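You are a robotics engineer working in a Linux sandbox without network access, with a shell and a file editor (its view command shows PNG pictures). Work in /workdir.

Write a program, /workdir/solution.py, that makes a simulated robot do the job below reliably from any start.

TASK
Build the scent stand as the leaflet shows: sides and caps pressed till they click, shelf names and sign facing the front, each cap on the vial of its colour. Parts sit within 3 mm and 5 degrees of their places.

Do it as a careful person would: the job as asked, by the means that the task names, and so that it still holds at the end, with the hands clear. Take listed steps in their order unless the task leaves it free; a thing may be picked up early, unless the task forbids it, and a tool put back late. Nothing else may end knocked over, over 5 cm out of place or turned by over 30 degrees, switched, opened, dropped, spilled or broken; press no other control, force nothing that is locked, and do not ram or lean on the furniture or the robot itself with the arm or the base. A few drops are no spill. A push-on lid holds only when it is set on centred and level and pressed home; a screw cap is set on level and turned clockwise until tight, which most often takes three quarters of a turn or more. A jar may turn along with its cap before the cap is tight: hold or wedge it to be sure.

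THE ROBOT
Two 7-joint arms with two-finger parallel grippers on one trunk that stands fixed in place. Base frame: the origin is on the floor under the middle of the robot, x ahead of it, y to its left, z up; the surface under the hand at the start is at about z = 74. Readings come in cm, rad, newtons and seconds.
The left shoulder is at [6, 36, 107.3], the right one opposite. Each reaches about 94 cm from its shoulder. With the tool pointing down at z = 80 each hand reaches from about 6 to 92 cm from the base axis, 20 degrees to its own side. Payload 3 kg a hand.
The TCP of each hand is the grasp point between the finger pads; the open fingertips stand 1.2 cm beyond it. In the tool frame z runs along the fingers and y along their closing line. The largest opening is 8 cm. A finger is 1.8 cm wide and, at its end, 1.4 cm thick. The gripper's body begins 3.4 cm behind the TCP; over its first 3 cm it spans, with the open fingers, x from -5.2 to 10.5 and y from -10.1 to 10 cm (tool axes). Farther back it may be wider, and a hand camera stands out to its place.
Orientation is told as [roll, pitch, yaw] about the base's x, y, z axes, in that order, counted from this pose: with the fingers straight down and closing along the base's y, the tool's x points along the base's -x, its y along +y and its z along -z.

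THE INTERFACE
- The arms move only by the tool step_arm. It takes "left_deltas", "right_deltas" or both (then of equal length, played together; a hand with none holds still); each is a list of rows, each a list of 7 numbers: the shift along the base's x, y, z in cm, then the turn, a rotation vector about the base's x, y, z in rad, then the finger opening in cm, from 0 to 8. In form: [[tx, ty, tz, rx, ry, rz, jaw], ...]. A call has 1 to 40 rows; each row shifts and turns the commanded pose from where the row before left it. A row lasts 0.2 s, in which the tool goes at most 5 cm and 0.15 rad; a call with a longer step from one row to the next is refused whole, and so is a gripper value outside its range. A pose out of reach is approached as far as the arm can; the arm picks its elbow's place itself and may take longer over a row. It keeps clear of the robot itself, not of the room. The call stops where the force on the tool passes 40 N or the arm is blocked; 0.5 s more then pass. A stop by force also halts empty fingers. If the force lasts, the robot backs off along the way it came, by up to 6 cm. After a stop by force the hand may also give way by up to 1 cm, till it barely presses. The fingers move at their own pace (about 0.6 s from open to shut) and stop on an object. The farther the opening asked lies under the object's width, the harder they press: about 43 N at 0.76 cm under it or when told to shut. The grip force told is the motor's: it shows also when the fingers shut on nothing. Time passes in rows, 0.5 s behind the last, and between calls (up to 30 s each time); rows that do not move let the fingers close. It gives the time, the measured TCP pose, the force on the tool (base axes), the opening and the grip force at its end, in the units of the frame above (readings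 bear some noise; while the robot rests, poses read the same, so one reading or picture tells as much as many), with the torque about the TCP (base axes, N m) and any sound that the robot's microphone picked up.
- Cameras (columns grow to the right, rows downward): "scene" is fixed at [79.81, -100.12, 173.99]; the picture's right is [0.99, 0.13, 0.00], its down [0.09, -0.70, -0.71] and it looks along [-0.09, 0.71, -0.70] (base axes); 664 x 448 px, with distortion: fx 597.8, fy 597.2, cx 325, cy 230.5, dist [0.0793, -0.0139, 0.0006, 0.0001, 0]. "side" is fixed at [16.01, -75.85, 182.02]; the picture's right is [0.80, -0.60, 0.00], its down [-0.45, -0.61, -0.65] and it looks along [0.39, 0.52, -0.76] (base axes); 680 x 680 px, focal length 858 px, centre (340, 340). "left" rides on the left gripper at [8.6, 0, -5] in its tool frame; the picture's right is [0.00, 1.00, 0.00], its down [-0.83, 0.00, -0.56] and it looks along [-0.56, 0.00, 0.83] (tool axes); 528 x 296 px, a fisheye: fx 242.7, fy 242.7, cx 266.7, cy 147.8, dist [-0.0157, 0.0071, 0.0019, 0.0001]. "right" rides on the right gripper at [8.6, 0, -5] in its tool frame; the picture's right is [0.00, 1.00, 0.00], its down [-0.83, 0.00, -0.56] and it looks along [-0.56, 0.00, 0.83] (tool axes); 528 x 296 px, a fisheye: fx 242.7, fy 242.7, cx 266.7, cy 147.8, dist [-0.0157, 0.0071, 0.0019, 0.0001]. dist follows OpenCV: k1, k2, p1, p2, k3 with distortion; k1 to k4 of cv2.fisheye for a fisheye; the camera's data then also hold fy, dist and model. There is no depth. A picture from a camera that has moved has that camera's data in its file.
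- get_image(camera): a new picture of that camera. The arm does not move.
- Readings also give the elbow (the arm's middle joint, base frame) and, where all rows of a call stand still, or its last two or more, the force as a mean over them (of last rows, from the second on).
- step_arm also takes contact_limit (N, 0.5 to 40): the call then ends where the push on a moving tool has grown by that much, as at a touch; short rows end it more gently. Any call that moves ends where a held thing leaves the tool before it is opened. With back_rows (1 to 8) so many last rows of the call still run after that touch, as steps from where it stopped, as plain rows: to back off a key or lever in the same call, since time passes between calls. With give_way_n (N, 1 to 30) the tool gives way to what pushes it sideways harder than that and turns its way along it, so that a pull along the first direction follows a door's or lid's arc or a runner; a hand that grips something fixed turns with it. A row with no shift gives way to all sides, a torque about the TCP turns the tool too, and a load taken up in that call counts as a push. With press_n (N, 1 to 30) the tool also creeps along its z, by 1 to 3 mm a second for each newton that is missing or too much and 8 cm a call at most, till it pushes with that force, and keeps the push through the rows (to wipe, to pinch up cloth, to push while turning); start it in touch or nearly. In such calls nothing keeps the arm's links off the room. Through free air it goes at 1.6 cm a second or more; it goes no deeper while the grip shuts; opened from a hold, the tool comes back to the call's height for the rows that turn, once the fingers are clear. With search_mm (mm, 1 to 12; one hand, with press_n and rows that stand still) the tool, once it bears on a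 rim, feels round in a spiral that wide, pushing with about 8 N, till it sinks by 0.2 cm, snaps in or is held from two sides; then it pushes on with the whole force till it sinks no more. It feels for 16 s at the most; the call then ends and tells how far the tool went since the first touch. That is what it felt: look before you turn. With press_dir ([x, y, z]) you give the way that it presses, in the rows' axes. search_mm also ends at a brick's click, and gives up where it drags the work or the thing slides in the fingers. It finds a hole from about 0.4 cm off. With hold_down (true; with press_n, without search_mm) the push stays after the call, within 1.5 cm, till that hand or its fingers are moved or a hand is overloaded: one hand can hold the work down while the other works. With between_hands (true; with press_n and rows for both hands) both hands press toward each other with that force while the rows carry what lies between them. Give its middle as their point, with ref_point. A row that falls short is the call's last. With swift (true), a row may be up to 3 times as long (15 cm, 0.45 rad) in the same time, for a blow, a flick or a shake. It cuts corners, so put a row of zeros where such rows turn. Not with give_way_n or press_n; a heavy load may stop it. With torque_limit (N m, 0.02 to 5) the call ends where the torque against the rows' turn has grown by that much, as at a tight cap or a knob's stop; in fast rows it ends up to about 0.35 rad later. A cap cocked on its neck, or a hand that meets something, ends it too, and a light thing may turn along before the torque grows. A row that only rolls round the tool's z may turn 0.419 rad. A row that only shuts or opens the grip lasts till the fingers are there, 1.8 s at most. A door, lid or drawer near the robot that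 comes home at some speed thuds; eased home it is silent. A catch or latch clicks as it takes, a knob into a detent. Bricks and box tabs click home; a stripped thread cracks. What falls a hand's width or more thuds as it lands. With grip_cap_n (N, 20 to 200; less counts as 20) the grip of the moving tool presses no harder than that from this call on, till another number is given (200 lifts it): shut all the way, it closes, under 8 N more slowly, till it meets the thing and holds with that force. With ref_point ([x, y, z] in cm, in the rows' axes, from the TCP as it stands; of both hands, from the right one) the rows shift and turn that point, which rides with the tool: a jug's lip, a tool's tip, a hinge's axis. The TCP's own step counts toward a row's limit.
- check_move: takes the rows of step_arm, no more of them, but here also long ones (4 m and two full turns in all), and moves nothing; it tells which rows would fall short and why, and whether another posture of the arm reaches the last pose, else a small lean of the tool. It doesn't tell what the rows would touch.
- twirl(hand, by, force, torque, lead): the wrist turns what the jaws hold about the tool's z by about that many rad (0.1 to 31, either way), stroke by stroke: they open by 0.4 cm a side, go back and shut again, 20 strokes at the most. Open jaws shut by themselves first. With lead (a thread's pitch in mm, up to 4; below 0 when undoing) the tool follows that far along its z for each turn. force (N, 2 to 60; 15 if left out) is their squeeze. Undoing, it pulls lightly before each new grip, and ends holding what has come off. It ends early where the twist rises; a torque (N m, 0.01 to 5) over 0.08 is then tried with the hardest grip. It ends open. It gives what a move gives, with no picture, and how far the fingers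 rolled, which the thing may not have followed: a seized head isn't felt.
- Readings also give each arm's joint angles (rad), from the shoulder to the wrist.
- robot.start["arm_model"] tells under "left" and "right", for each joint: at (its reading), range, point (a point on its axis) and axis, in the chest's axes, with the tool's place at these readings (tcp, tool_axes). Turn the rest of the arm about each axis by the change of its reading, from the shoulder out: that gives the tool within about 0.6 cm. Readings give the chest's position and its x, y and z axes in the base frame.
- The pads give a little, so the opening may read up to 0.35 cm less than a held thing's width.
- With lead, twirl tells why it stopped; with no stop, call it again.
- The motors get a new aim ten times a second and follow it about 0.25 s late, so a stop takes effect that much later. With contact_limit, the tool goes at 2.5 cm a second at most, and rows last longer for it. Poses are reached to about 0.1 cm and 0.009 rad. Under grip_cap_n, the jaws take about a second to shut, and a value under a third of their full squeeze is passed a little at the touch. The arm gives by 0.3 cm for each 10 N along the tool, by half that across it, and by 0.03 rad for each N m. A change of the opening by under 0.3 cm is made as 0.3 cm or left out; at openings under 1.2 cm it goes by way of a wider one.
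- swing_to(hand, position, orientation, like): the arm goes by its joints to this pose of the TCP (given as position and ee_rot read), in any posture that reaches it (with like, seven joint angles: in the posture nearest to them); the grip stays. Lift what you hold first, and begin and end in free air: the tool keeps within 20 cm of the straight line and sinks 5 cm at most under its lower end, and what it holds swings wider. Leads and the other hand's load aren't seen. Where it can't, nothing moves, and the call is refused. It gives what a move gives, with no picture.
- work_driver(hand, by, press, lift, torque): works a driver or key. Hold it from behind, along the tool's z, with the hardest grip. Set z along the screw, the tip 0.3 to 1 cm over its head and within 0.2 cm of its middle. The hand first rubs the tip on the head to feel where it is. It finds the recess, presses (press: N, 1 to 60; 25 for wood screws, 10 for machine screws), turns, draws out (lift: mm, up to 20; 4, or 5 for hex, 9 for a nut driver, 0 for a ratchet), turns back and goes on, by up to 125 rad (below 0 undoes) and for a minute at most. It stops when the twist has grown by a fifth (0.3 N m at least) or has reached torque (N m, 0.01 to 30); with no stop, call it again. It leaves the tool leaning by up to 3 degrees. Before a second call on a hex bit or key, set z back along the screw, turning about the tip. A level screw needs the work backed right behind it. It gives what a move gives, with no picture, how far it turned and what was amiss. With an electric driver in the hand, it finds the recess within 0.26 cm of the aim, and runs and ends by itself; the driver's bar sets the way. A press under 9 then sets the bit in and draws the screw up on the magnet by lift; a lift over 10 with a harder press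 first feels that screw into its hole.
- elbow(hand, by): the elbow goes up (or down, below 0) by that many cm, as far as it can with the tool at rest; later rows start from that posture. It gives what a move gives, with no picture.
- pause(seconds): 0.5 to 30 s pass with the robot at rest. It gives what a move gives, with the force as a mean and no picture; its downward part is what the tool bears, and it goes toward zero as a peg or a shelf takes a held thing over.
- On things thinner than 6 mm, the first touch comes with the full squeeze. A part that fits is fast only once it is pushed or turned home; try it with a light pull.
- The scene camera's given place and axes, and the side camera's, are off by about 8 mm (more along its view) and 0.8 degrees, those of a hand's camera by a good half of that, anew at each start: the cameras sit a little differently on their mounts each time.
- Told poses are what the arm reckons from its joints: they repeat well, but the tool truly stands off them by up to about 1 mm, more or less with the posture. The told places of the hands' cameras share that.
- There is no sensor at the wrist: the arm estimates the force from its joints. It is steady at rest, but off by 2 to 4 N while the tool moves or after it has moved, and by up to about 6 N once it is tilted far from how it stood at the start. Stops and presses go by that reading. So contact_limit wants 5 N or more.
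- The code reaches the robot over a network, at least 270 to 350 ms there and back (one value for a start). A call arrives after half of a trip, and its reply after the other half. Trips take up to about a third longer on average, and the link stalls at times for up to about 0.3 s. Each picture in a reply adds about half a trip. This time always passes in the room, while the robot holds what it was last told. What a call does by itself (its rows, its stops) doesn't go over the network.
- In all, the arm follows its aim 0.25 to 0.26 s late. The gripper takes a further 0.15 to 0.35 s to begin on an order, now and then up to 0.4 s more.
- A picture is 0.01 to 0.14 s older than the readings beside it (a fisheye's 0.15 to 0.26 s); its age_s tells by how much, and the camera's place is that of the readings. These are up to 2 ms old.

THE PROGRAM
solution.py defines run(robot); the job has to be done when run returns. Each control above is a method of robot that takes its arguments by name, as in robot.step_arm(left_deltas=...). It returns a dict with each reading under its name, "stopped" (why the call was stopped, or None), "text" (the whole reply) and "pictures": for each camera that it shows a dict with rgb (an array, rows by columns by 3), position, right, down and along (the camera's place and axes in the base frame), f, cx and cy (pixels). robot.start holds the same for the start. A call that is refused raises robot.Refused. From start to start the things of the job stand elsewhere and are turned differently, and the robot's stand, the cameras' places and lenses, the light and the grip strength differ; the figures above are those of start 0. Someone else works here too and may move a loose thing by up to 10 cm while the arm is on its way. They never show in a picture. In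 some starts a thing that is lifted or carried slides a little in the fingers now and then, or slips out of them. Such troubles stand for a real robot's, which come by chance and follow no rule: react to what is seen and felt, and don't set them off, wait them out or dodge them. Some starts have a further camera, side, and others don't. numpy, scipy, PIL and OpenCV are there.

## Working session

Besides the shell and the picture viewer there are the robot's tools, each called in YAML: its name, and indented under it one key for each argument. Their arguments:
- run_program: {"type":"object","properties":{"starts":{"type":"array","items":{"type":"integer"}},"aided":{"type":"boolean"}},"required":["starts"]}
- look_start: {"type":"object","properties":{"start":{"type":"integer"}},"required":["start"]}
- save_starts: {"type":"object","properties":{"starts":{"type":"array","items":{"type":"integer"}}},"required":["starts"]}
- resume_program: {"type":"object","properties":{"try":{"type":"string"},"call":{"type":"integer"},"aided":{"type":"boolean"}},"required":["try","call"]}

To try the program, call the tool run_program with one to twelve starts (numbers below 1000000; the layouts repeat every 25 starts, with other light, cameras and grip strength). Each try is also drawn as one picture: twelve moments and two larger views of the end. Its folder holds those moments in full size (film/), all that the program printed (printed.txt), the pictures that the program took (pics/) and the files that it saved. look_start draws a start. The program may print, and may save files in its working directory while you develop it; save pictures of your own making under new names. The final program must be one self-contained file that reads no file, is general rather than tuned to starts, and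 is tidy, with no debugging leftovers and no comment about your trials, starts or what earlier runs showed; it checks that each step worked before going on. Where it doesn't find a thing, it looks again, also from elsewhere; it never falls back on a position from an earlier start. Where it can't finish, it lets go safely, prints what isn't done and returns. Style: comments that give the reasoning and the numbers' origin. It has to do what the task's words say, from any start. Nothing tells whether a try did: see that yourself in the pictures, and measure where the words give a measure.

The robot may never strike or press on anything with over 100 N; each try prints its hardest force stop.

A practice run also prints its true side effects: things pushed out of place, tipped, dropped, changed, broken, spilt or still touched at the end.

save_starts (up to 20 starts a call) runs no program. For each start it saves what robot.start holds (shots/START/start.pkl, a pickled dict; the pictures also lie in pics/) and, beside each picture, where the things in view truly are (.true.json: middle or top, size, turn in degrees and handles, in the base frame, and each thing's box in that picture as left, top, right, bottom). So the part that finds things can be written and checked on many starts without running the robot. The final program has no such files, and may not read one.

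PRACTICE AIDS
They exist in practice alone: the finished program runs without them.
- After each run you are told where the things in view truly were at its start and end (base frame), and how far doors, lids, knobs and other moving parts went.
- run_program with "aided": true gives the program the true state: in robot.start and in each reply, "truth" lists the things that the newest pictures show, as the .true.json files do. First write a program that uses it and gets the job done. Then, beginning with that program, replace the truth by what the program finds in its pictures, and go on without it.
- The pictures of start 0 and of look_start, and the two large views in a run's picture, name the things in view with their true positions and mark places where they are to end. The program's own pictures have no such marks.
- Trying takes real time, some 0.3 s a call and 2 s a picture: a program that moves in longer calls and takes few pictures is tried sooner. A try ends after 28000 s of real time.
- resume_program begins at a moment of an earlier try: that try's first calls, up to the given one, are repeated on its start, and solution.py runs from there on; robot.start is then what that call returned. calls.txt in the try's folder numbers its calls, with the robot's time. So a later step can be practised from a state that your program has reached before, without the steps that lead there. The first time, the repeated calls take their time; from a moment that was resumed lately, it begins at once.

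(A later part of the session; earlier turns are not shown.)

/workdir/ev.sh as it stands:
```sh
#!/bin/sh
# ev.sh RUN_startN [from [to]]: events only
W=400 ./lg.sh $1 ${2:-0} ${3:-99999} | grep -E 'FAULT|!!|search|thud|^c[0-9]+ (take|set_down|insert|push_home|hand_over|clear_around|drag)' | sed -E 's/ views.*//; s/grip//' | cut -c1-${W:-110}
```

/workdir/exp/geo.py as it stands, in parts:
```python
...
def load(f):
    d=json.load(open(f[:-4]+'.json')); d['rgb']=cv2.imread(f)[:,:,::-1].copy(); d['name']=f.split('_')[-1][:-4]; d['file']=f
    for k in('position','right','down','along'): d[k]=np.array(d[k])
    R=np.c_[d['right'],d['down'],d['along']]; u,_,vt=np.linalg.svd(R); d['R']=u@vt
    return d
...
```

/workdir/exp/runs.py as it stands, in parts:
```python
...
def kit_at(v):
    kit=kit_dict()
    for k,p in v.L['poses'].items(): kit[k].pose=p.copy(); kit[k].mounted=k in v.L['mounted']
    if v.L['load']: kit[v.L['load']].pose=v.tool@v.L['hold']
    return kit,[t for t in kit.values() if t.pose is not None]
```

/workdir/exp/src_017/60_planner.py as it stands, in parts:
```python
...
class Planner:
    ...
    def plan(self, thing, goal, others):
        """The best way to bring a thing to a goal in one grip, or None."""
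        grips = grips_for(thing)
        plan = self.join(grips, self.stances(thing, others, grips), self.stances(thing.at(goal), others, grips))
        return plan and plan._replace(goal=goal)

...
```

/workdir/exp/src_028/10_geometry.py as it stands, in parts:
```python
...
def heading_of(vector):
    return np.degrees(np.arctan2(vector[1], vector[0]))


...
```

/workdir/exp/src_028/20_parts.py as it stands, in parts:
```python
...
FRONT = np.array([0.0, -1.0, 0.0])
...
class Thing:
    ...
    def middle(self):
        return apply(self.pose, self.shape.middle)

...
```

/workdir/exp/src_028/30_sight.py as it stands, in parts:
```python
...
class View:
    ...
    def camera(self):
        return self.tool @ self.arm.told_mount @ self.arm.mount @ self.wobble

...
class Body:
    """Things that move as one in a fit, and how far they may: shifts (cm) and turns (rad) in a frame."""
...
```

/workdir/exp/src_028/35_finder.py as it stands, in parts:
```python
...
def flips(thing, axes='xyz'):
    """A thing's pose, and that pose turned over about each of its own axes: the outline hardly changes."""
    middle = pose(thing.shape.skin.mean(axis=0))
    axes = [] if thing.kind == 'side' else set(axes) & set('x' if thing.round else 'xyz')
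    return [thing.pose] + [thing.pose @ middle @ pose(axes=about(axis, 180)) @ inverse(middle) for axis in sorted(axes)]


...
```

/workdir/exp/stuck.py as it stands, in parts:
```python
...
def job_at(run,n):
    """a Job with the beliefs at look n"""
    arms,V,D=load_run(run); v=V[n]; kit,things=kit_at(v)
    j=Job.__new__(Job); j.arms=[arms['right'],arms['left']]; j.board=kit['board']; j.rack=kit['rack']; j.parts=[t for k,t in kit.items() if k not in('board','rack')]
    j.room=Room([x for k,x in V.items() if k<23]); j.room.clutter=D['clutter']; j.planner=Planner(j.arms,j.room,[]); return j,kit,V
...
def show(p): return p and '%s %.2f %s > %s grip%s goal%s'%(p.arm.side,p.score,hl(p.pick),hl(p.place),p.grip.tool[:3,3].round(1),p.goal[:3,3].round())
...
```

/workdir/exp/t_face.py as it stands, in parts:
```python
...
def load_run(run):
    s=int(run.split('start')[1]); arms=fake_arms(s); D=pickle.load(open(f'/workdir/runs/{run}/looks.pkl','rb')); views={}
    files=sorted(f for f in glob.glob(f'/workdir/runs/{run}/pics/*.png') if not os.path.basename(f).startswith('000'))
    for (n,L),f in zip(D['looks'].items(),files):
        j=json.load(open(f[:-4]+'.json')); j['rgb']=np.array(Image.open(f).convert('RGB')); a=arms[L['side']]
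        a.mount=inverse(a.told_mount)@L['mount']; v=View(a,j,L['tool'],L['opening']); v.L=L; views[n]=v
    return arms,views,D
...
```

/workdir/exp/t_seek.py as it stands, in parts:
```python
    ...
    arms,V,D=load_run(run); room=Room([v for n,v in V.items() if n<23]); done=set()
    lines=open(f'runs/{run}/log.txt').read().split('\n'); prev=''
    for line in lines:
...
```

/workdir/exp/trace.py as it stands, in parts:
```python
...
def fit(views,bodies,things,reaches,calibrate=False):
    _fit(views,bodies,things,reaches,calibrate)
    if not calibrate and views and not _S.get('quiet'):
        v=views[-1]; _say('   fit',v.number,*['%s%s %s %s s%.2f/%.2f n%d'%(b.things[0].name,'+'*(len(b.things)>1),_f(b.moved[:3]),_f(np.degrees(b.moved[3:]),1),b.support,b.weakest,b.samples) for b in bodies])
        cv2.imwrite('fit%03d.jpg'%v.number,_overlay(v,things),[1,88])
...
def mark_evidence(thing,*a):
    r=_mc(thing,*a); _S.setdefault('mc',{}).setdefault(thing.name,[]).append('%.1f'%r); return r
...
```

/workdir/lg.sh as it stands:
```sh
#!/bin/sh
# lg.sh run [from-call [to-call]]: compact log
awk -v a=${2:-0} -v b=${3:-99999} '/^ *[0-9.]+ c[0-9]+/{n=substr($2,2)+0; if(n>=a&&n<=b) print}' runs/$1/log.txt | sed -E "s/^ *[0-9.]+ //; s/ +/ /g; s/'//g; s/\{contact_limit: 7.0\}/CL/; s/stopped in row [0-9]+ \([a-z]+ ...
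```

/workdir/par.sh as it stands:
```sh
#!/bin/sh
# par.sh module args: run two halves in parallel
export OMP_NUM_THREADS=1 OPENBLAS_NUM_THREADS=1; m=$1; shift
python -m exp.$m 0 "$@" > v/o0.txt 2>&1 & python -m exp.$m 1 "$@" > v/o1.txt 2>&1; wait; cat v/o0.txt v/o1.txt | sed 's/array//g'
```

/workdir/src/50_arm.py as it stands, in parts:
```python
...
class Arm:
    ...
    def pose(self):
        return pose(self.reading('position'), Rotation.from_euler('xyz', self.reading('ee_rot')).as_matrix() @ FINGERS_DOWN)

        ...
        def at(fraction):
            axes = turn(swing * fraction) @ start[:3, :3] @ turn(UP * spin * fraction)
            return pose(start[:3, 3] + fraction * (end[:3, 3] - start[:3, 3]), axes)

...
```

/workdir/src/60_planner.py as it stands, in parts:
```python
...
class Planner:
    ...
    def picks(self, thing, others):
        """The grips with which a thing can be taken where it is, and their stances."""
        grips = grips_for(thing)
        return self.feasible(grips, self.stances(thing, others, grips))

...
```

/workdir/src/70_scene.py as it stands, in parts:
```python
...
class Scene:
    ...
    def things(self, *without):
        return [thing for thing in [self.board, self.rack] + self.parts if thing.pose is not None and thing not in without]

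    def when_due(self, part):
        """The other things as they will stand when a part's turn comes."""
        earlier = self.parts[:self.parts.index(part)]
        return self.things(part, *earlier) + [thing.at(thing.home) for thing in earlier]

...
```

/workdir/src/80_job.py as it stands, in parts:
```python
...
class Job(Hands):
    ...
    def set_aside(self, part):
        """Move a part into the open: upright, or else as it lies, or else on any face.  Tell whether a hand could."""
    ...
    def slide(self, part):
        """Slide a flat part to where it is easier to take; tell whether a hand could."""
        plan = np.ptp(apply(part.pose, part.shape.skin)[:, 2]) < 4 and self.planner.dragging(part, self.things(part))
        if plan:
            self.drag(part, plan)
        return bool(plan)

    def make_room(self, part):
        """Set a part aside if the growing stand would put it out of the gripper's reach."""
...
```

```bash
cd /workdir; ls faults.txt; ./ev.sh 031_start90 | cut -c1-180 | head -60
```

```text
faults.txt
c22 search board .49 [68.2 -2.4 74.9] up[0 .0 1.0]
c36 take pink shelf right .80 h1 l20 > h180 l20 [0 .3 2.4][45 2 74]
c44 set_down right .80 h1 l20 > h180 l20 [0 .3 2.4][45 2 74]
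c45 FAULT pink shelf .01 [83.5 -7.0 78.2]
c49 !! set_down the pink shelf slipped out of the fingers
c60 search pink shelf .93 [83.9 -6.7 74.9] up[0 0 1.0]
c68 search pink shelf .93 [84.0 -6.7 74.9] up[0 0 1.0]
c76 take sign right .87 h-3 l-5 > h90 l-5 [0 .0 3.6][48 2 74]
c83 set_down right .87 h-3 l-5 > h90 l-5 [0 .0 3.6][48 2 74]
c84 FAULT sign .10 [67.6 -17.9 82.3]
c88 !! set_down the sign slipped out of the fingers
c100 search sign .73 [67.8 -17.4 76.1] up[0 .0 1.0]
c107 search sign .75 [67.8 -17.4 76.1] up[0 0 1.0]
c110 take left side left 1.00 h-10 l5 > h2 l5 [0 7.8 12.4][68 6 76]
c117 insert left 1.00 h-10 l5 > h2 l5 [0 7.8 12.4][68 6 76]
c118 FAULT left side .15 [55.5 31.6 90.6]
c122 !! insert the left side slipped out of the fingers
c134 search left side .71 [53.4 23.1 76.3] up[-1.0 0 .0]
c142 search left side .70 [53.5 23.2 76.4] up[-1.0 0 .0]
c142 take left side left .80 h-97 l-43 > h180 l45 [-.8 7.8 11.3][52 2 75]
c149 set_down left .80 h-97 l-43 > h180 l45 [-.8 7.8 11.3][52 2 75]
c167 search left side .65 [52.5 2.6 81.9] up[0 0 1.0]
c174 search left side .70 [52.6 2.5 81.9] up[0 0 1.0]
c174 take left side left 1.00 h-90 l5 > h2 l5 [0 7.8 12.4][68 6 76]
c182 insert left 1.00 h-90 l5 > h2 l5 [0 7.8 12.4][68 6 76]
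c192 push_home left side
c199 take right side left .59 h-10 l-0 > h2 l-0 [0 -2.4 3.8][69 -11 76]
c206 insert left .59 h-10 l-0 > h2 l-0 [0 -2.4 3.8][69 -11 76]
c216 take brown shelf left 1.00 h-5 l-5 > h-88 l-5 [0 .0 1.4][62 -3 78]
c223 insert left 1.00 h-5 l-5 > h-88 l-5 [0 .0 1.4][62 -3 78]
c232 clear_around pink shelf
c232 !! clear_around no hand can get at the pink shelf
c245 search pink shelf .92 [83.9 -6.7 74.9] up[0 0 1.0]
c253 search pink shelf .95 [84.0 -6.8 74.9] up[0 .0 1.0]
c261 clear_around pink shelf
c261 !! clear_around no hand can get at the pink shelf
c274 search pink shelf .92 [84.0 -6.8 74.9] up[0 0 1.0]
c282 search pink shelf .94 [84.0 -6.8 74.9] up[0 0 1.0]
c290 clear_around pink shelf
c290 !! clear_around no hand can get at the pink shelf
c303 search pink shelf .92 [84.0 -6.7 74.9] up[0 0 1.0]
c311 search pink shelf .95 [84.0 -6.8 74.9] up[0 0 1.0]
c319 clear_around pink shelf
c319 !! clear_around no hand can get at the pink shelf
c332 search pink shelf .92 [83.9 -6.8 74.9] up[0 0 1.0]
c340 search pink shelf .95 [84.0 -6.8 74.9] up[0 0 1.0]
c348 clear_around pink shelf
c348 !! clear_around no hand can get at the pink shelf
c361 search pink shelf .93 [84.0 -6.8 74.9] up[0 .0 1.0]
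c369 search pink shelf .94 [83.9 -6.8 74.9] up[0 0 1.0]
c369 clear_around pink shelf
c369 !! clear_around no hand can get at the pink shelf
c382 search pink shelf .93 [84.0 -6.8 74.9] up[0 0 1.0]
c390 search pink shelf .93 [83.9 -6.8 74.9] up[0 0 1.0]
c390 clear_around pink shelf
c390 !! clear_around no hand can get at the pink shelf
c403 search pink shelf .93 [84.0 -6.8 74.9] up[0 0 1.0]
c411 search pink shelf .95 [83.9 -6.8 74.9] up[0 0 1.0]
c411 clear_around pink shelf
c411 !! clear_around no hand can get at the pink shelf
```

```bash
cd /workdir && for s in 102 88 105 84 85 89 91; do echo "== $s: $(grep -c FAULT runs/031_start$s/log.txt) faults"; grep -E '!!' runs/031_start$s/log.txt | grep -v "slipped out" | cut -c1-150; grep -E "drag|hand_over |clear_around" runs/031_start$s/log.txt | grep -v '!!' | cut -c1-120; done
```

```text
== 102: 6 faults
 119.4 c36 drag pink shelf right 0.40 h-180 l-36 > h-180 l-36 grip[0.0 -0.4 2.4][84 -1 74]
1173.4 c396 clear_around sign
1299.4 c437 hand_over right 1.00 h93 l-25 > h138 l32 grip[-0.4 -0.8 2.1][49 -1 113]
1662.9 c580 clear_around yellow vial
1735.1 c606 clear_around yellow vial
2399.6 c852 hand_over right 1.00 h81 l-5 > h95 l83 grip[-0.1 0.0 0.1][50 -1 115]
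== 88: 5 faults
 123.5 c36 drag pink shelf left 0.13 h170 l-32 > h170 l-32 grip[0.0 -0.4 2.4][83 3 74]
1239.8 c421 clear_around purple vial
1893.8 c659 clear_around green cap
2027.7 c701 hand_over left 0.40 h-163 l-45 > h-115 l31 grip[0.4 0.0 0.5][50 1 115]
== 105: 4 faults
1009.7 c348 clear_around red vial
1684.8 c601 hand_over right 1.00 h43 l-8 > h69 l33 grip[-0.2 0.0 -0.0][50 -1 115]
== 84: 5 faults
1531.8 c544 !! take the red cap is not where it was
 673.9 c237 clear_around sign
 673.9 c237 drag sign right 0.40 h-90 l-10 > h-90 l-10 grip[-0.0 2.6 1.9][57 -21 75]
 730.0 c255 hand_over left 0.40 h-2 l20 > h-118 l64 grip[6.3 0.8 2.1][48 1 115]
1088.1 c388 clear_around purple vial
1858.9 c653 hand_over left 1.00 h47 l-41 > h-80 l42 grip[-0.6 0.0 -0.3][50 1 115]
== 85: 3 faults
 856.1 c288 hand_over right 0.60 h-176 l0 > h69 l29 grip[3.0 0.0 2.4][50 -2 116]
 996.2 c329 hand_over left 0.60 h45 l-15 > h-74 l59 grip[0.0 0.0 2.4][49 2 116]
== 89: 6 faults
 391.8 c116 !! take the right side is not where it was
 692.3 c197 !! take the right side is not where it was
1455.7 c486 hand_over right 0.80 h-19 l5 > h80 l35 grip[-0.2 0.0 1.2][48 -2 113]
== 91: 6 faults
1262.9 c411 !! take the orange vial is not where it was
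1465.2 c474 !! set_down the orange vial did not stay where it was left
2118.9 c706 !! take the orange cap is not where it was
1176.1 c379 clear_around orange vial
1215.9 c394 clear_around orange vial
1251.8 c409 clear_around orange vial
1316.1 c428 clear_around orange vial
1415.5 c458 clear_around orange vial
1856.1 c614 hand_over right 1.00 h108 l25 > h86 l49 grip[-0.2 0.0 1.1][49 -3 114]
2428.8 c820 hand_over left 1.00 h-87 l0 > h5 l-4 grip[0.1 -0.2 0.9][50 0 114]
2549.1 c861 hand_over left 1.00 h29 l-40 > h-71 l14 grip[-0.6 0.0 0.2][50 1 115]
```

```bash
cd /workdir && W=200 ./lg.sh 031_start90 44 78 | cut -c1-200; cat > exp/t_mr.py <<'E'
from exp.stuck import *
j,kit,V=job_at(sys.argv[1],int(sys.argv[2]))
for name in sys.argv[3:]:
    t=kit[name]
    print(name,t.middle.round(1),heading_of(t.pose[:3,0]),[j.planner.picks(t,th)[1].scores.max(initial=0) for th in (j.things(t),j.when_due(t))])
    j.carry_out=lambda part,plan,f: print('  aside',show(plan),plan.goal[2,:3].round(1)); j.drag=lambda part,plan: print('  drag',show(plan),(plan.goal-part.pose)[:2,3].round(1))
    print(j.set_aside(t), j.slide(t))
    j.make_room(t)
E
python -m exp.t_mr 031_start90 79 "pink shelf"; python -m exp.t_mr 031_start90 112 "pink shelf" sign
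```

```text
c44 held 44 pink shelf [0 .00 0] [0 .0 0] s.64
c44 set_down right .80 h1 l20 > h180 l20 grip[0 .3 2.4][45 2 74]
c45 FAULT pink shelf .01 [83.5 -7.0 78.2]
c46 r [83.34 -7.09 79.67] F [-.3 .7 .1] open 6.55 
c48 r [83.26 -7.15 84.62] F [1.3 .9 1.5] open 0 
c49 r [83.26 -7.15 84.62] F [1.2 .8 1.3] open 0 
c49 !! set_down the pink shelf slipped out of the fingers
c49 recover
c51 r relax [58.00 -68.00 112.00] F [1.0 .5 1.3] open 0 
c52 l relax [58.03 67.98 112.01] F [1.4 1.1 2.3] open 8.0 
c52 review 
c60 fit 60 board [-.03 .05 .05] [0 .0 .1] s.91/.86 n1057
c60 seek pink shelf 
c60 search pink shelf .93 [83.9 -6.7 74.9] up[0 0 1.0] views [54, 56, 58, 60]
c68 search pink shelf .93 [84.0 -6.7 74.9] up[0 0 1.0] views [58, 60, 62, 65, 68]
c76 checks red cap .88/.11, green vial .71/.14, sign .81/.13
c76 marks {pink shelf: [-1.4, .0, -2.0, .0, -1.4, .0, -2.0, .0, -1.4, .0, -2.0, .0, -1.4, .0, -2.0, .0, -1.4, .0, -2.0, 0]}
c76 take sign right .87 h-3 l-5 > h90 l-5 grip[0 .0 3.6][48 2 74]
c78 fit 78 sign [.01 .07 .02] [0 .0 .1] s.94/.93 n93
pink shelf [84.  -6.7 74.9] -86.28163985717082 [np.float64(0.0), np.float64(0.0)]
False False
sign [ 67.8 -17.4  76.1] -168.77665841747762 [np.float64(1.0), np.float64(0.6666666666666666)]
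  aside right 0.87 h11 l-10 > h90 l-10 grip[0.  0.  3.6] goal[48.  2. 74.] [0. 0. 1.]
True FalseTraceback (most recent call last):
  File "<frozen runpy>", line 203, in _run_module_as_main
  File "<frozen runpy>", line 88, in _run_code
  File "/workdir/exp/t_mr.py", line 2, in <module>
    j,kit,V=job_at(sys.argv[1],int(sys.argv[2]))
            ~~~~~~^^^^^^^^^^^^^^^^^^^^^^^^^^^^^^
  File "/workdir/exp/stuck.py", line 4, in job_at
    arms,V,D=load_run(run); v=V[n]; kit,things=kit_at(v)
                              ~^^^
KeyError: 79
```

```bash
cd /workdir && cat src/30_sight.py
```

```text
# ---------------------------------------------------------------------------
# Sight: pictures of the hand cameras, and fitting the parts' edges to them
# ---------------------------------------------------------------------------

# Tones of the parts, measured against the table's so that light and colour cast drop out: ranges of
# hue (degrees in the plane of log red/green and log blue/green), saturation (the distance in that
# plane) and log brightness.
TONES = {'red': ((-14, 10), (0.5, 2.0), (-2.0, 0.4)),
         'orange': ((-55, -21), (0.5, 1.6), (-1.9, 0.4)),
         'yellow': ((-98, -70), (0.45, 2.0), (-1.7, 0.7)),
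         'green': ((-168, -112), (0.22, 1.5), (-2.1, 0.4)),
         'blue': ((102, 152), (0.28, 1.3), (-2.0, 0.4)),
         'purple': ((45, 85), (0.28, 1.3), (-1.9, 0.5)),
         'pink': ((0, 43), (0.16, 0.6), (-1.0, 0.8)),
         'brown': ((-46, -15), (0.17, 0.62), (-1.7, 0.0)),
         'beech': ((-72, -47), (0.17, 0.85), (-1.4, 0.6)),
         'glass': ((-45, 12), (0.25, 1.1), (-4.0, -1.2)),
         'cream': ((-200, 200), (-1, 0.22), (0.12, 2.0)),
         'black': ((-200, 200), (-1, 0.2), (-4.0, -0.42))}  # facing up it mirrors the ceiling, and is only dark grey
TONE_BLUR = (8, 0.1, 0.12)  # the ranges fade out over this much

# All that the arms reach of the table.
AREA = np.array([[18.0, -66.0], [104.0, 66.0]])


def hue_of(tone):
    """A tone's direction in (log red/green, log blue/green, log brightness)."""
    return about('z', np.mean(TONES[tone][0]))[:, 0]


def plane(area, z, step):
    """A grid of points over an area, at one height."""
    x, y = np.meshgrid(*(np.arange(low, high + 1e-6, step) for low, high in area.T), indexing='ij')
    return np.stack([x, y, z + 0 * x], axis=-1)


def unhidden(eye, points, things):
    """Which points are seen from `eye` past all the things."""
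    seen = np.ones(len(points), bool)
    sights = unit(points - eye)
    for thing in things:
        toward, into = thing.middle - eye, inverse(thing.pose)
        near = seen & (toward @ toward - np.maximum(sights @ toward, 0) ** 2 < thing.shape.radius ** 2)
        if near.any():
            seen[near] = ~thing.shape.hides(apply(into, eye), apply(into, points[near]))
    return seen


def edge_strength(slopes):
    """From 0 to 1: grain gives slopes of up to 3 levels a pixel, a clear edge has 15 or more."""
    return np.clip((slopes - 3) / 12, 0, 1)


class View:
    """One picture of a hand camera."""

    FIELD = 250  # px from the centre; beyond it the fisheye's picture darkens

    def __init__(self, arm, picture, tool, opening):
        self.arm, self.tool = arm, tool
        self.wobble = np.eye(4)  # error of this one reading of the arm's pose
        self.focal = np.array([picture['f'], picture['fy']])
        self.centre = np.array([picture['cx'], picture['cy']])
        self.distortion = [*picture['dist'][::-1], 1]
        self.rgb = cv2.GaussianBlur(picture['rgb'].astype(np.float32), (0, 0), 0.5)
        self.size = np.array(self.rgb.shape[1::-1])
        self.usable = np.zeros(self.rgb.shape[:2], np.uint8)
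        cv2.circle(self.usable, tuple(int(c) for c in self.size // 2), self.FIELD, 1, -1)
        self.usable[:4] = self.usable[-4:] = 0
        for low, high in finger_boxes(opening):
            self.paint(self.usable, apply(tool, lattice(np.subtract(low, 0.1), np.add(high, 0.1), 1)), 0)
        self.likenesses = {}

    @property
    def camera(self):
        return self.tool @ self.arm.told_mount @ self.arm.mount @ self.wobble

    def project(self, points):
        local = apply(inverse(self.camera), points)
        radial = np.hypot(local[..., 0], local[..., 1]) + 1e-9
        angle = np.minimum(np.arctan2(radial, local[..., 2]), 1.4)  # beyond this all is out of the picture
        scale = angle * np.polyval(self.distortion, angle ** 2) / radial
        return local[..., :2] * scale[..., None] * self.focal + self.centre

    def paint(self, image, points, value):
        """Fill the outline that a convex set of points has in the picture."""
        cv2.fillConvexPoly(image, cv2.convexHull(np.round(self.project(points)).astype(np.int32)), value)

    def covered(self, things):
        mask = np.zeros_like(self.usable)
        for thing in things:
            for corners in thing.shape.hulls:
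                self.paint(mask, apply(thing.pose, corners), 1)
        return mask

    def at(self, image, pixels):
        """Values of an image at the nearest pixels; its border stands for all outside."""
        columns, rows = np.moveaxis(np.clip(np.round(pixels), 0, self.size - 1).astype(int), -1, 0)
        return image[rows, columns]

    @cached_property
    def logs(self):
        """Log red/green, log blue/green and log brightness; 10 levels are added to calm the dark."""
        red, green, blue = np.moveaxis(np.log(self.rgb + 10), 2, 0)
        return np.dstack([red - green, blue - green, np.log(self.rgb.mean(axis=2) + 10)])

    @cached_property
    def tones(self):
        """Hue, saturation and brightness of each pixel, against the table's.

        The table is the commonest of the nearly grey colours.  Its brightness is taken locally, for the shadows.
        """
        inside = np.zeros_like(self.usable)
        self.paint(inside, plane(AREA * (1, 0.75) + [[12, 0], [-12, 0]], TABLE, 4).reshape(-1, 3), 1)
        inside &= self.usable
        chroma, bright = self.logs[..., :2], self.logs[..., 2]
        counts, reds, blues = np.histogram2d(*chroma[(inside > 0) & (bright > 4)].T, (24, 32), [[-0.12, 0.12], [-0.3, 0.02]])
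        red, blue = np.unravel_index(ndimage.gaussian_filter(counts, 1.5).argmax(), counts.shape)
        chroma = chroma - np.float32([reds[red:red + 2].mean(), blues[blue:blue + 2].mean()])
        saturation = np.linalg.norm(chroma, axis=2)
        table = np.float32(inside * (saturation < 0.05) * (bright > 3.8)) + 1e-6
        usual = np.average(bright, weights=table)
        local = (cv2.blur(table * bright, (91, 91)) + 0.02 * usual) / (cv2.blur(table, (91, 91)) + 0.02)
        return np.degrees(np.arctan2(chroma[..., 1], chroma[..., 0])), saturation, bright - local

    @cached_property
    def plain(self):
        """Pixels that are grey and even, like the bare table."""
        _, saturation, bright = self.tones
        spread = cv2.morphologyEx(cv2.GaussianBlur(bright, (0, 0), 0.8), cv2.MORPH_GRADIENT, np.ones((5, 5), np.uint8))
        return (cv2.blur(saturation, (3, 3)) < 0.08) & (spread < 0.2) & (bright > -0.9)

    @cached_property
    def edges(self):
        """How clearly each pixel lies on an edge, from 0 to 1."""
        slopes = np.dstack([cv2.Sobel(self.rgb, cv2.CV_32F, *order) / 8 for order in ((1, 0), (0, 1))])
        return cv2.GaussianBlur(edge_strength(np.linalg.norm(slopes, axis=2)), (0, 0), 0.7)

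    def likeness(self, tone):
        """How well each pixel has one of the TONES, from 0 to 1."""
        if tone not in self.likenesses:
            self.likenesses[tone] = np.prod([np.clip(0.5 + np.minimum(value - low, high - value) / blur, 0, 1)
                                             for value, (low, high), blur in zip(self.tones, TONES[tone], TONE_BLUR)], axis=0)
        return self.likenesses[tone]

    def shows(self, points, things):
        """Which points are in the picture, with neither the fingers nor one of the things before them."""
        shown = self.at(self.usable, self.project(points)) > 0
        shown[shown] = unhidden(self.camera[:3, 3], points[shown], things)
        return shown

    def edge_samples(self, things):
        """Points on the things' visible edges that have no parallel edge so near that the two would blur.

        Gives the points, the edges' normals in the picture, and the index of each point's thing.
        """
        parts = []
        for index, thing in enumerate(things):
            points, tangents, numbers = thing.shape.outline(apply(inverse(thing.pose), self.camera[:3, 3]))
            parts.append((apply(thing.pose, points), tangents @ thing.pose[:3, :3].T, numbers + 1000 * index))
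        points, tangents, numbers = (np.concatenate(part) for part in zip(*parts))
        shown = self.shows(points, things)
        points, tangents, numbers = points[shown], tangents[shown], numbers[shown]
        pixels = self.project(points)
        normals = unit(self.project(points + 0.01 * tangents) - pixels)[:, ::-1] * (-1, 1)
        first, second = cKDTree(pixels).query_pairs(6, output_type='ndarray').T
        close = ((numbers[first] != numbers[second])
                 & (np.abs((normals[first] * normals[second]).sum(axis=1)) > 0.8)
                 & (np.abs(((pixels[first] - pixels[second]) * normals[first]).sum(axis=1)) < 2.5))
        alone = np.ones(len(points), bool)
        alone[first[close]] = alone[second[close]] = False
        return points[alone], normals[alone], numbers[alone] // 1000

    def edge_offsets(self, points, normals, reach):
        """How far along its normal the picture's edge lies from each point (px), and a weight from 0 to 1."""
        steps = np.arange(-reach - 1.5, reach + 1.51, 0.5)
        line = self.project(points)[:, None] + normals[:, None] * steps[:, None]
        profile = 0
        for aside in (-1, 0, 1):
            where = (line + aside * normals[:, None, ::-1] * (-1, 1)).astype(np.float32)
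            profile = profile + cv2.remap(self.rgb, where[..., 0], where[..., 1], cv2.INTER_CUBIC) / 3
        slope, steps = np.linalg.norm(profile[:, 4:] - profile[:, :-4], axis=2) / 2, steps[3:-3]
        before, here, after = slope[:, :-2], slope[:, 1:-1], slope[:, 2:]
        peaks = here * (here >= before) * (here > after)
        best = np.arange(len(points)), np.argmax(peaks * np.exp(-(steps / reach) ** 2), axis=1)
        between = 0.25 * (before - after) / np.minimum(before - 2 * here + after, -1e-6)
        return (steps + np.clip(between, -0.5, 0.5))[best], edge_strength(peaks[best])

    def pull(self, points, normals):
        """How each point's picture moves along its normal as the point moves along x, y and z (px/cm)."""
        moved = self.project(points[:, None] + 0.01 * np.eye(3)) - self.project(points)[:, None]
        return (moved * normals[:, None]).sum(axis=2) / 0.01


def twist(values):
    return pose(values[:3], turn(values[3:]))


def leverage(pull, points, frame):
    """Change of the edge offsets with the shift and turn of a frame that carries the points."""
    return np.c_[pull @ frame[:3, :3], np.cross(points - frame[:3, 3], pull) @ frame[:3, :3]]


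class Body:
    """Things that move as one in a fit, and how far they may: shifts (cm) and turns (rad) in a frame."""

    def __init__(self, things, slack, frame=None):
        self.things, self.slack = things, np.array(slack, float)
        self.frame = pose(things[0].middle) if frame is None else frame
        self.moved = np.zeros(6)
        self.support = self.samples = 0  # share of the edge samples that met an edge, and their number
        self.weakest = 0                 # that share among the edges that pin it down in its least sure direction

    def move(self, values):
        motion = self.frame @ twist(values) @ inverse(self.frame)
        for thing in self.things:
            thing.pose = motion @ thing.pose
        self.frame, self.moved = motion @ self.frame, self.moved + values

    def rate(self, met, change):
        """A plank that has moved along its length still meets most edges, so each direction is rated too."""
        self.samples, self.support = len(met), met.sum() / max(len(met), 1)
        across = unit(change[:, :3]) @ np.array([turn(UP * angle)[0] for angle in np.radians(range(0, 180, 10))]).T
        self.weakest = ((met @ across ** 2 + 1) / ((across ** 2).sum(axis=0) + 1)).min()


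MOUNT_SLACK = np.repeat([0.5, 0.01], 3)     # as the robot's description gives it
WOBBLE_SLACK = np.repeat([0.04, 0.0015], 3)


def as_values(matrix):
    return np.r_[matrix[:3, 3], turn_between(np.eye(4), matrix)]


def fit(views, bodies, things, reaches, calibrate=False):
    """Move the bodies till their edges lie on the pictures' edges.

    `things` are all that may be in view.  Each round looks for edges within one of `reaches` (px).
    With `calibrate`, the cameras' mounts are fitted too.
    """
    arms = list({view.arm: None for view in views}) if calibrate else []
    wobbling = views if len(views) > 1 else []
    slack = np.concatenate([body.slack for body in bodies] + [MOUNT_SLACK] * len(arms) + [WOBBLE_SLACK] * len(wobbling))
    block = {item: slice(6 * k, 6 * k + 6) for k, item in enumerate(bodies + arms + wobbling)}
    owner = np.array([next((k for k, body in enumerate(bodies) if thing in body.things), -1) for thing in things])
    for reach in reaches:
        rows = []
        for view in views:
            points, normals, index = view.edge_samples(things)
            points, normals, owners = (values[owner[index] >= 0] for values in (points, normals, owner[index]))
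            if not len(points):
                continue
            pull = view.pull(points, normals)
            change = np.zeros((len(points), len(slack)))
            for k in np.unique(owners):
                change[owners == k, block[bodies[k]]] = leverage(pull[owners == k], points[owners == k], bodies[k].frame)
            for item in {view, view.arm} & block.keys():
                change[:, block[item]] = -leverage(pull, points, view.camera)
            rows.append((change, *view.edge_offsets(points, normals, reach), owners))
        if not rows:
            return
        change, offsets, strengths, owners = (np.concatenate(part) for part in zip(*rows))
        gone = np.concatenate([body.moved for body in bodies] + [as_values(arm.mount) for arm in arms]
                              + [as_values(view.wobble) for view in wobbling])
        step = np.zeros(len(slack))
        for _ in range(5):  # least squares, reweighted so that stray edges count for little
            errors = offsets - change @ step
            weighted = change.T * (strengths / (1 + (errors / (0.3 * reach)) ** 2) ** 2)
            step = np.linalg.solve(weighted @ change + np.diag(slack ** -2), weighted @ offsets - gone / slack ** 2)
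        for k, body in enumerate(bodies):
            body.move(step[block[body]])
            body.rate(((np.abs(errors) < 1) & (strengths > 0.1))[owners == k], change[owners == k, block[body]])
        for arm in arms:
            arm.mount = arm.mount @ twist(step[block[arm]])
        for view in wobbling:
            view.wobble = view.wobble @ twist(step[block[view]])
```

```bash
cd /workdir && cat > exp/t_edgeev.py <<'E'
from exp.runs import *
import re
def edge_evidence(thing, views, others):
    body = Body([thing], np.repeat([0.05, 0.005], 3))
    fit(views, [body], others + [thing], (3, 3))
    return body.samples * (body.support - 0.45) / 25
half=int(sys.argv[1])
runs=[r for r in sorted(os.listdir('runs')) if r[:3] in('025','026','027','028','031')][half::2]
for run in runs:
    log=open(f'runs/{run}/log.txt').read()
    ms=re.findall(r'c(\d+)\s+marks \{\'([a-z ]+)\': (\[[^\]]*\])\}',log)
    if not ms: continue
    arms,V,D=load_run(run); seen=set()
    for c,name,ev in ms:
        c=int(c); later=[n for n in V if n>c and name in V[n].L['poses']]
        if not later: continue
        kit,things=kit_at(V[later[0]]); t=kit[name]
        key=(name,tuple(t.middle.round(0)))
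        if key in seen: continue
        seen.add(key)
        views=[v for n,v in V.items() if n<=c][-7:]; others=[x for x in things if x is not t]
        ways=[t.at(w) for w in flips(t)]
        m=np.array([mark_evidence(w,views,things) for w in ways]); e=np.array([edge_evidence(w,views,others) for w in ways])
        print(run[:3],run[9:],c,name,'up%.1f'%t.pose[2,2],'marks',m.round(1),'edges',(e-e[0]).round(1),flush=True)
E
./par.sh t_edgeev | sort -k5,5 -s | awk '{print}' | cut -c1-130
```

```text
028 76 503 red cap up1.0 marks [  0.  -10.8] edges [ 0.  -2.2]
028 76 812 blue cap up1.0 marks [  0.  -11.1] edges [ 0.  -2.4]
028 76 875 purple cap up-1.0 marks [9.7 0. ] edges [ 0. -2.]
028 76 916 purple cap up1.0 marks [  0.  -11.8] edges [ 0.  -2.4]
028 76 987 green cap up1.0 marks [  0.  -10.8] edges [ 0.  -1.9]
028 78 731 orange cap up1.0 marks [  0.  -11.7] edges [ 0. -2.]
028 78 798 red cap up1.0 marks [  0.  -11.3] edges [ 0.  -2.2]
028 78 864 yellow cap up-1.0 marks [9.9 0. ] edges [ 0.  -1.8]
028 78 904 yellow cap up1.0 marks [  0.  -11.4] edges [ 0.  -2.3]
028 81 248 blue cap up1.0 marks [  0.  -10.1] edges [ 0.  -1.8]
031 102 782 purple cap up1.0 marks [  0.  -11.8] edges [ 0.  -2.2]
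031 102 845 green cap up-1.0 marks [7.7 0. ] edges [ 0.  -0.5]
031 102 884 green cap up1.0 marks [  0.  -11.8] edges [ 0.  -2.5]
031 84 563 red cap up1.0 marks [  0.  -11.4] edges [ 0.  -2.5]
031 84 596 red cap up1.0 marks [  0.  -11.8] edges [ 0.  -2.7]
031 84 645 purple cap up-1.0 marks [8.2 0. ] edges [ 0.  -2.1]
031 84 684 purple cap up1.0 marks [  0.  -11.4] edges [ 0.  -1.9]
031 88 659 green cap up-0.0 marks [1.6 0. ] edges [0.  0.4]
031 88 694 green cap up0.0 marks [3.2 0.8] edges [ 0.  -0.4]
031 88 735 green cap up1.0 marks [  0.  -11.5] edges [ 0.  -1.7]
028 77 627 red cap up-1.0 marks [8.7 0. ] edges [ 0.  -0.1]
028 77 676 red cap up1.0 marks [  0.  -11.4] edges [ 0.  -2.1]
031 105 594 green cap up-1.0 marks [10.4  0. ] edges [ 0.  -1.6]
031 105 636 green cap up1.0 marks [  0. -11.] edges [ 0.  -2.4]
031 89 605 blue cap up1.0 marks [  0.  -11.8] edges [ 0.  -2.2]
031 91 724 orange cap up1.0 marks [  0.  -11.8] edges [ 0.  -2.2]
031 91 811 purple cap up-0.0 marks [2.8 0.6] edges [0.  0.9]
031 91 852 purple cap up-1.0 marks [11.4  0. ] edges [ 0.  -2.4]
031 91 892 purple cap up1.0 marks [  0.  -11.5] edges [ 0.  -1.7]
026 4 625 brown shelf up0.8 marks [ 0.  -1.5  0.  -2.9] edges [0.  7.1 9.  3. ]
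026 58 70 pink shelf up1.0 marks [ 2.5 -0.5 -1.9 -0.3] edges [ 0.  -6.1 -6.1  0. ]
026 58 315 brown shelf up0.6 marks [ 0.  -1.8  0.  -2.9] edges [ 0.   0.4  0.3 -0.3]
026 58 340 brown shelf up0.3 marks [ 0.  -6.4  0.  -9.1] edges [ 0.   1.2  1.1 -0.2]
026 58 371 brown shelf up-0.0 marks [ 0.  -7.3  0.  -7.1] edges [ 0.  -1.1 -1.   0.2]
026 58 406 brown shelf up1.0 marks [ 3.  -1.3 -2.6  0.7] edges [ 0.  -4.6 -4.5  0. ]
026 63 75 pink shelf up1.0 marks [ 1.9 -1.3 -5.4 -0.8] edges [ 0.  -4.3 -4.3  0. ]
026 63 636 brown shelf up0.8 marks [ 0.  -0.1  0.  -1.7] edges [0.  2.5 2.4 0.2]
026 63 771 brown shelf up0.9 marks [ 1.1 -1.  -0.8 -0.4] edges [ 0.  -4.3 -4.3 -0.1]
027 10 63 pink shelf up1.0 marks [ 2.4  0.  -1.5  0. ] edges [ 0.  -8.8 -8.9  0.1]
027 4 293 brown shelf up-1.0 marks [ 2.5  0.  -2.1  0. ] edges [ 0.  -5.8 -5.8  0. ]
027 4 338 brown shelf up1.0 marks [ 1.7 -1.3 -2.1 -0.5] edges [ 0.  -7.4 -7.4 -0. ]
028 76 69 pink shelf up1.0 marks [ 2.5  0.  -1.1  0. ] edges [ 0.  -7.9 -7.8  0. ]
028 76 99 pink shelf up1.0 marks [ 2.2  0.  -1.3  0. ] edges [ 0.  -8.2 -8.1 -0. ]
028 76 130 pink shelf up1.0 marks [ 1.5 -0.7 -2.  -0.6] edges [ 0.  -8.7 -8.7  0. ]
028 76 327 brown shelf up1.0 marks [ 2.5  0.  -2.5  0. ] edges [ 0.  -5.3 -5.2 -0. ]
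028 76 401 cream shelf up1.0 marks [ 1.6 -1.1 -1.  -0.3] edges [ 0.  -9.4 -9.3 -0. ]
028 76 434 cream shelf up1.0 marks [ 1.4 -0.6 -2.3 -0.7] edges [ 0.  -8.8 -8.8  0.1]
028 78 68 pink shelf up1.0 marks [ 3.   0.  -1.9  0. ] edges [ 0.  -9.5 -9.5  0. ]
028 78 234 brown shelf up0.0 marks [ 11.3   0.  -10.8   0. ] edges [ 0.  -3.  -1.   0.1]
028 78 310 brown shelf up1.0 marks [ 1.2 -1.2 -2.2 -1.5] edges [ 0.  -8.  -8.  -0.1]
028 81 194 pink shelf up0.9 marks [ 2.2  0.  -3.2  0. ] edges [ 0.  -8.5 -8.6  0. ]
028 81 298 pink shelf up0.9 marks [ 2.5  0.  -3.7  0. ] edges [ 0.  -8.5 -8.4 -0.1]
031 102 84 pink shelf up1.0 marks [ 1.9  0.  -2.2  0. ] edges [ 0.  -8.3 -8.3  0.1]
031 102 311 brown shelf up1.0 marks [ 2.8 -0.9 -3.4 -0.2] edges [ 0.  -8.6 -8.6  0. ]
031 102 343 brown shelf up1.0 marks [ 2.5 -0.5 -2.   0. ] edges [ 0.  -7.6 -7.6 -0. ]
031 84 175 cream shelf up1.0 marks [ 0.8 -2.2 -0.8 -2.4] edges [ 0.  -7.2 -7.2  0.2]
031 88 80 pink shelf up1.0 marks [ 2.6  0.  -3.3  0. ] edges [ 0.  -7.7 -7.7 -0. ]
031 88 268 brown shelf up1.0 marks [ 1.5 -1.9 -0.4 -1.4] edges [ 0.  -7.8 -7.7 -0.1]
031 90 76 pink shelf up-1.0 marks [ 0.  -0.9  0.  -1.5] edges [0. 9. 9. 0.]
025 52 62 pink shelf up1.0 marks [ 2.8  0.  -3.2  0. ] edges [ 0.  -5.6 -5.6 -0.1]
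025 60 153 cream shelf up1.0 marks [ 1.7 -1.6 -0.8 -1.7] edges [ 0.  -4.9 -4.8 -0.2]
025 63 61 pink shelf up1.0 marks [ 2.7  0.  -2.   0. ] edges [ 0.  -4.7 -4.7 -0. ]
025 63 154 brown shelf up1.0 marks [ 1.7 -1.7 -1.4 -1.7] edges [ 0.  -3.8 -4.   0. ]
026 52 364 brown shelf up1.0 marks [ 2.9  0.  -3.4  0.7] edges [ 0.  -6.4 -6.3  0. ]
026 52 390 brown shelf up1.0 marks [0 0 0 0] edges [ 0.  -2.7 -2.7 -0. ]
026 59 379 brown shelf up1.0 marks [ 1.7 -1.7 -1.7 -1.7] edges [ 0.  -4.2 -4.1  0.2]
026 59 415 brown shelf up-0.9 marks [ 1.3 -2.1 -1.  -2.2] edges [ 0.  -6.8 -6.7  0.1]
026 59 452 brown shelf up1.0 marks [ 1.9 -0.4 -2.1 -0.5] edges [ 0.  -4.5 -4.5 -0.1]
027 16 282 brown shelf up1.0 marks [ 2.9  0.  -3.3  0. ] edges [ 0.  -5.5 -5.6 -0. ]
027 7 207 brown shelf up-1.0 marks [ 4.1  0.  -3.9  0. ] edges [ 0.  -7.6 -7.6  0. ]
027 7 247 brown shelf up1.0 marks [ 1.8  0.  -1.9  0.2] edges [ 0.  -7.3 -7.3  0. ]
028 77 80 pink shelf up1.0 marks [ 2.7  0.  -3.2  0. ] edges [ 0.  -7.1 -7.2  0. ]
028 77 364 cream shelf up1.0 marks [ 1.6 -0.2 -1.7 -0.3] edges [ 0.  -7.8 -7.8 -0.1]
028 83 74 pink shelf up1.0 marks [ 2.7  0.  -3.5  0. ] edges [ 0.  -8.2 -8.2 -0.1]
028 83 371 brown shelf up0.9 marks [ 2.6 -0.3 -3.  -0.2] edges [ 0.  -7.  -6.9 -0.1]
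028 83 407 brown shelf up1.0 marks [ 1.6 -0.9 -1.3 -1. ] edges [ 0.  -5.9 -6.   0. ]
028 83 444 brown shelf up1.0 marks [ 1.7  0.  -1.5  0. ] edges [ 0.  -5.5 -5.7  0. ]
031 105 144 brown shelf up1.0 marks [ 2.1 -0.7 -1.7 -1.3] edges [ 0.  -4.7 -4.7 -0.4]
031 105 215 cream shelf up1.0 marks [ 1.6  0.  -1.6 -0.3] edges [ 0.  -8.3 -8.3  0.1]
031 105 251 cream shelf up1.0 marks [ 2.2 -1.  -1.4 -0.6] edges [ 0.  -8.4 -8.4 -0. ]
031 85 188 cream shelf up1.0 marks [ 1.7  0.  -0.5 -0.3] edges [ 0.  -8.4 -8.4  0. ]
031 89 67 pink shelf up1.0 marks [ 1.7  0.  -1.8  0. ] edges [ 0.  -8.6 -8.6 -0. ]
031 89 309 cream shelf up1.0 marks [ 1.1 -1.3 -1.  -1.1] edges [ 0. -8. -8.  0.]
028 81 241 sign up-0.0 marks [ 10.8   0.  -10.7   0. ] edges [ 0.  -0.1 -0.1 -0.2]
031 102 129 sign up-0.0 marks [  9.    0.  -11.3   0. ] edges [0.  0.  0.  0.1]
028 83 122 sign up-0.0 marks [  0.  -10.6   0.   -9.3] edges [ 0.  -0.1 -0.2 -0.2]
028 83 155 sign up-0.0 marks [ 0.  -6.3  0.  -7.9] edges [0. 0. 0. 0.]
027 4 197 sign up-1.0 marks [ 0.  -0.7  0.  -0.6] edges [0. 0. 0. 0.]
031 85 280 sign up-1.0 marks [-1.4 -3.1 -1.8 -2.8] edges [0.  0.1 0.1 0.1]
031 85 322 sign up-1.0 marks [ 1.1 -0.7 -1.3 -0.5] edges [0. 0. 0. 0.]
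031 102 430 sign up0.0 marks [ 11.4   0.  -11.3   0. ] edges [ 0.  0.  0. -0.]
031 84 237 sign up0.0 marks [ 0.  -7.1  0.  -3.4] edges [ 0. -0. -0. -0.]
031 102 161 sign up0.1 marks [10.2  0.  -9.9  0. ] edges [ 0.  0. -0. -0.]
026 63 724 sign up1.0 marks [ 1.7 -1.3 -1.7 -1.5] edges [ 0. -0. -0. -0.]
028 76 162 sign up1.0 marks [ 2.5  0.  -2.4  0. ] edges [0.  0.1 0.  0. ]
028 78 121 sign up1.0 marks [ 1.5 -0.5 -1.3 -0.6] edges [ 0. -0. -0. -0.]
031 102 470 sign up1.0 marks [ 1.3 -0.5 -1.1 -0.6] edges [ 0.  -0.  -0.1  0. ]
031 84 293 sign up1.0 marks [ 2.5 -0.5 -2.4 -0.5] edges [ 0.  -0.1 -0.1 -0. ]
031 88 126 sign up1.0 marks [ 1.2 -1.2 -1.  -1.3] edges [ 0. -0.  0. -0.]
031 90 110 sign up1.0 marks [ 1.2 -0.3 -2.5 -0.4] edges [ 0.  -0.1 -0.1  0. ]
031 85 237 sign up1.0 marks [ 1.2  0.  -1.2 -2.5] edges [ 0.  0. -0. -0.]
031 85 366 sign up1.0 marks [ 2.  -0.6 -1.7 -0.7] edges [0. 0. 0. 0.]
031 89 363 sign up1.0 marks [ 1.7 -0.2 -0.7 -0.2] edges [ 0. -0. -0.  0.]
031 91 87 sign up1.0 marks [ 1.7 -1.6 -1.7 -1.7] edges [0. 0. 0. 0.]
```

```bash
cd /workdir && W=230 ./lg.sh 031_start85 237 290 | grep -E "search|marks|take|FAULT|set_down|insert" | cut -c1-230; python - <<'E'
import pickle
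D=pickle.load(open('/workdir/runs/031_start85/looks.pkl','rb')); print([n for n in D['looks'] if 250<n<285])
E
```

```text
c237 marks {sign: [.0, .7, .0, -.8, .0, -1.0, .0, -2.5, .4, -1.0, -.8, -2.5, 1.2, -1.0, -1.2, -2.5]}
c237 search blue vial .35 [74.8 -28.7 76.9] up[0 0 1.0] views [219, 221, 223, 225]
c243 search blue vial .46 [74.9 -28.7 76.9] up[0 0 1.0] views [223, 225, 239, 241, 243]
c243 take sign right .80 h-2 l5 > h86 l5 grip[-3.0 0 3.0][75 -9 89]
c250 insert right .80 h-2 l5 > h86 l5 grip[-3.0 0 3.0][75 -9 89]
c251 FAULT sign .25 [77.2 -24.0 87.0]
c255 !! insert the sign slipped out of the fingers
c266 search sign .70 [77.3 -24.0 76.1] up[0 0 1.0] views [260, 262, 264, 266]
c272 search sign .74 [77.3 -24.0 76.1] up[0 0 1.0] views [264, 266, 268, 270, 272]
c280 marks {sign: [.0, .0, .0, .0, -1.7, .0, -1.7, .0, -1.7, -.6, -1.7, -.8, -1.7, -1.4, -1.7, -1.8, -3.1, -1.4, -2.8, -1.8]}
c280 take sign right .60 h-176 l0 > h69 l29 grip[3.0 0 2.4][50 -2 116]
[260, 262, 264, 266, 268, 270, 272, 274, 276, 278, 280, 283]
```

```bash
cd /workdir && python -m exp.t_crop 031_start85 77.3 -24 76.1 13 v/c1.png 260 262 264 266 268 270 272 274 276 278 280 283; cat > exp/t_m2.py <<'E'
from exp.runs import *
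arms,V,D=load_run(sys.argv[1]); kit,things=kit_at(V[int(sys.argv[2])]); t=kit[sys.argv[3]]
for n in map(int,sys.argv[4:]):
    v=V[n]; print(n,v.camera[:3,3].round(),[round(mark_evidence(t.at(w),[v],things),1) for w in flips(t)])
print([ (w[2,2].round(),(w[:3,:3]@FRONT).round(1)) for w in flips(t)])
E
python -m exp.t_m2 031_start85 283 sign 260 262 264 266 268 270 272 274 276 278 280
```

```text
260 [ 69. -31. 107.] [0, 0, 0, 0]
262 [ 79. -26. 109.] [0, 0, 0, 0]
264 [ 77. -22. 109.] [0, 0, 0, 0]
266 [ 67. -20. 107.] [0, 0, 0, 0]
268 [ 61. -30. 102.] [0, 0, 0, 0]
270 [ 90. -24. 111.] [0, 0, 0, 0]
272 [ 77. -22. 107.] [0, 0, 0, 0]
274 [ 80. -40.  90.] [0, np.float32(-1.7), 0, np.float32(-1.7)]
276 [ 76. -16.  96.] [np.float64(-0.6), 0, np.float64(-0.8), 0]
278 [ 76. -16.  94.] [np.float64(-0.8), 0, np.float64(-1.0), 0]
280 [ 65. -35.  90.] [0, np.float64(-1.4), 0, np.float64(-1.2)]
[(np.float64(-1.0), array([-0.1,  1. ,  0. ])), (np.float64(1.0), array([ 0.1, -1. , -0. ])), (np.float64(1.0), array([-0.1,  1. ,  0. ])), (np.float64(-1.0), array([ 0.1, -1. , -0. ]))]
```

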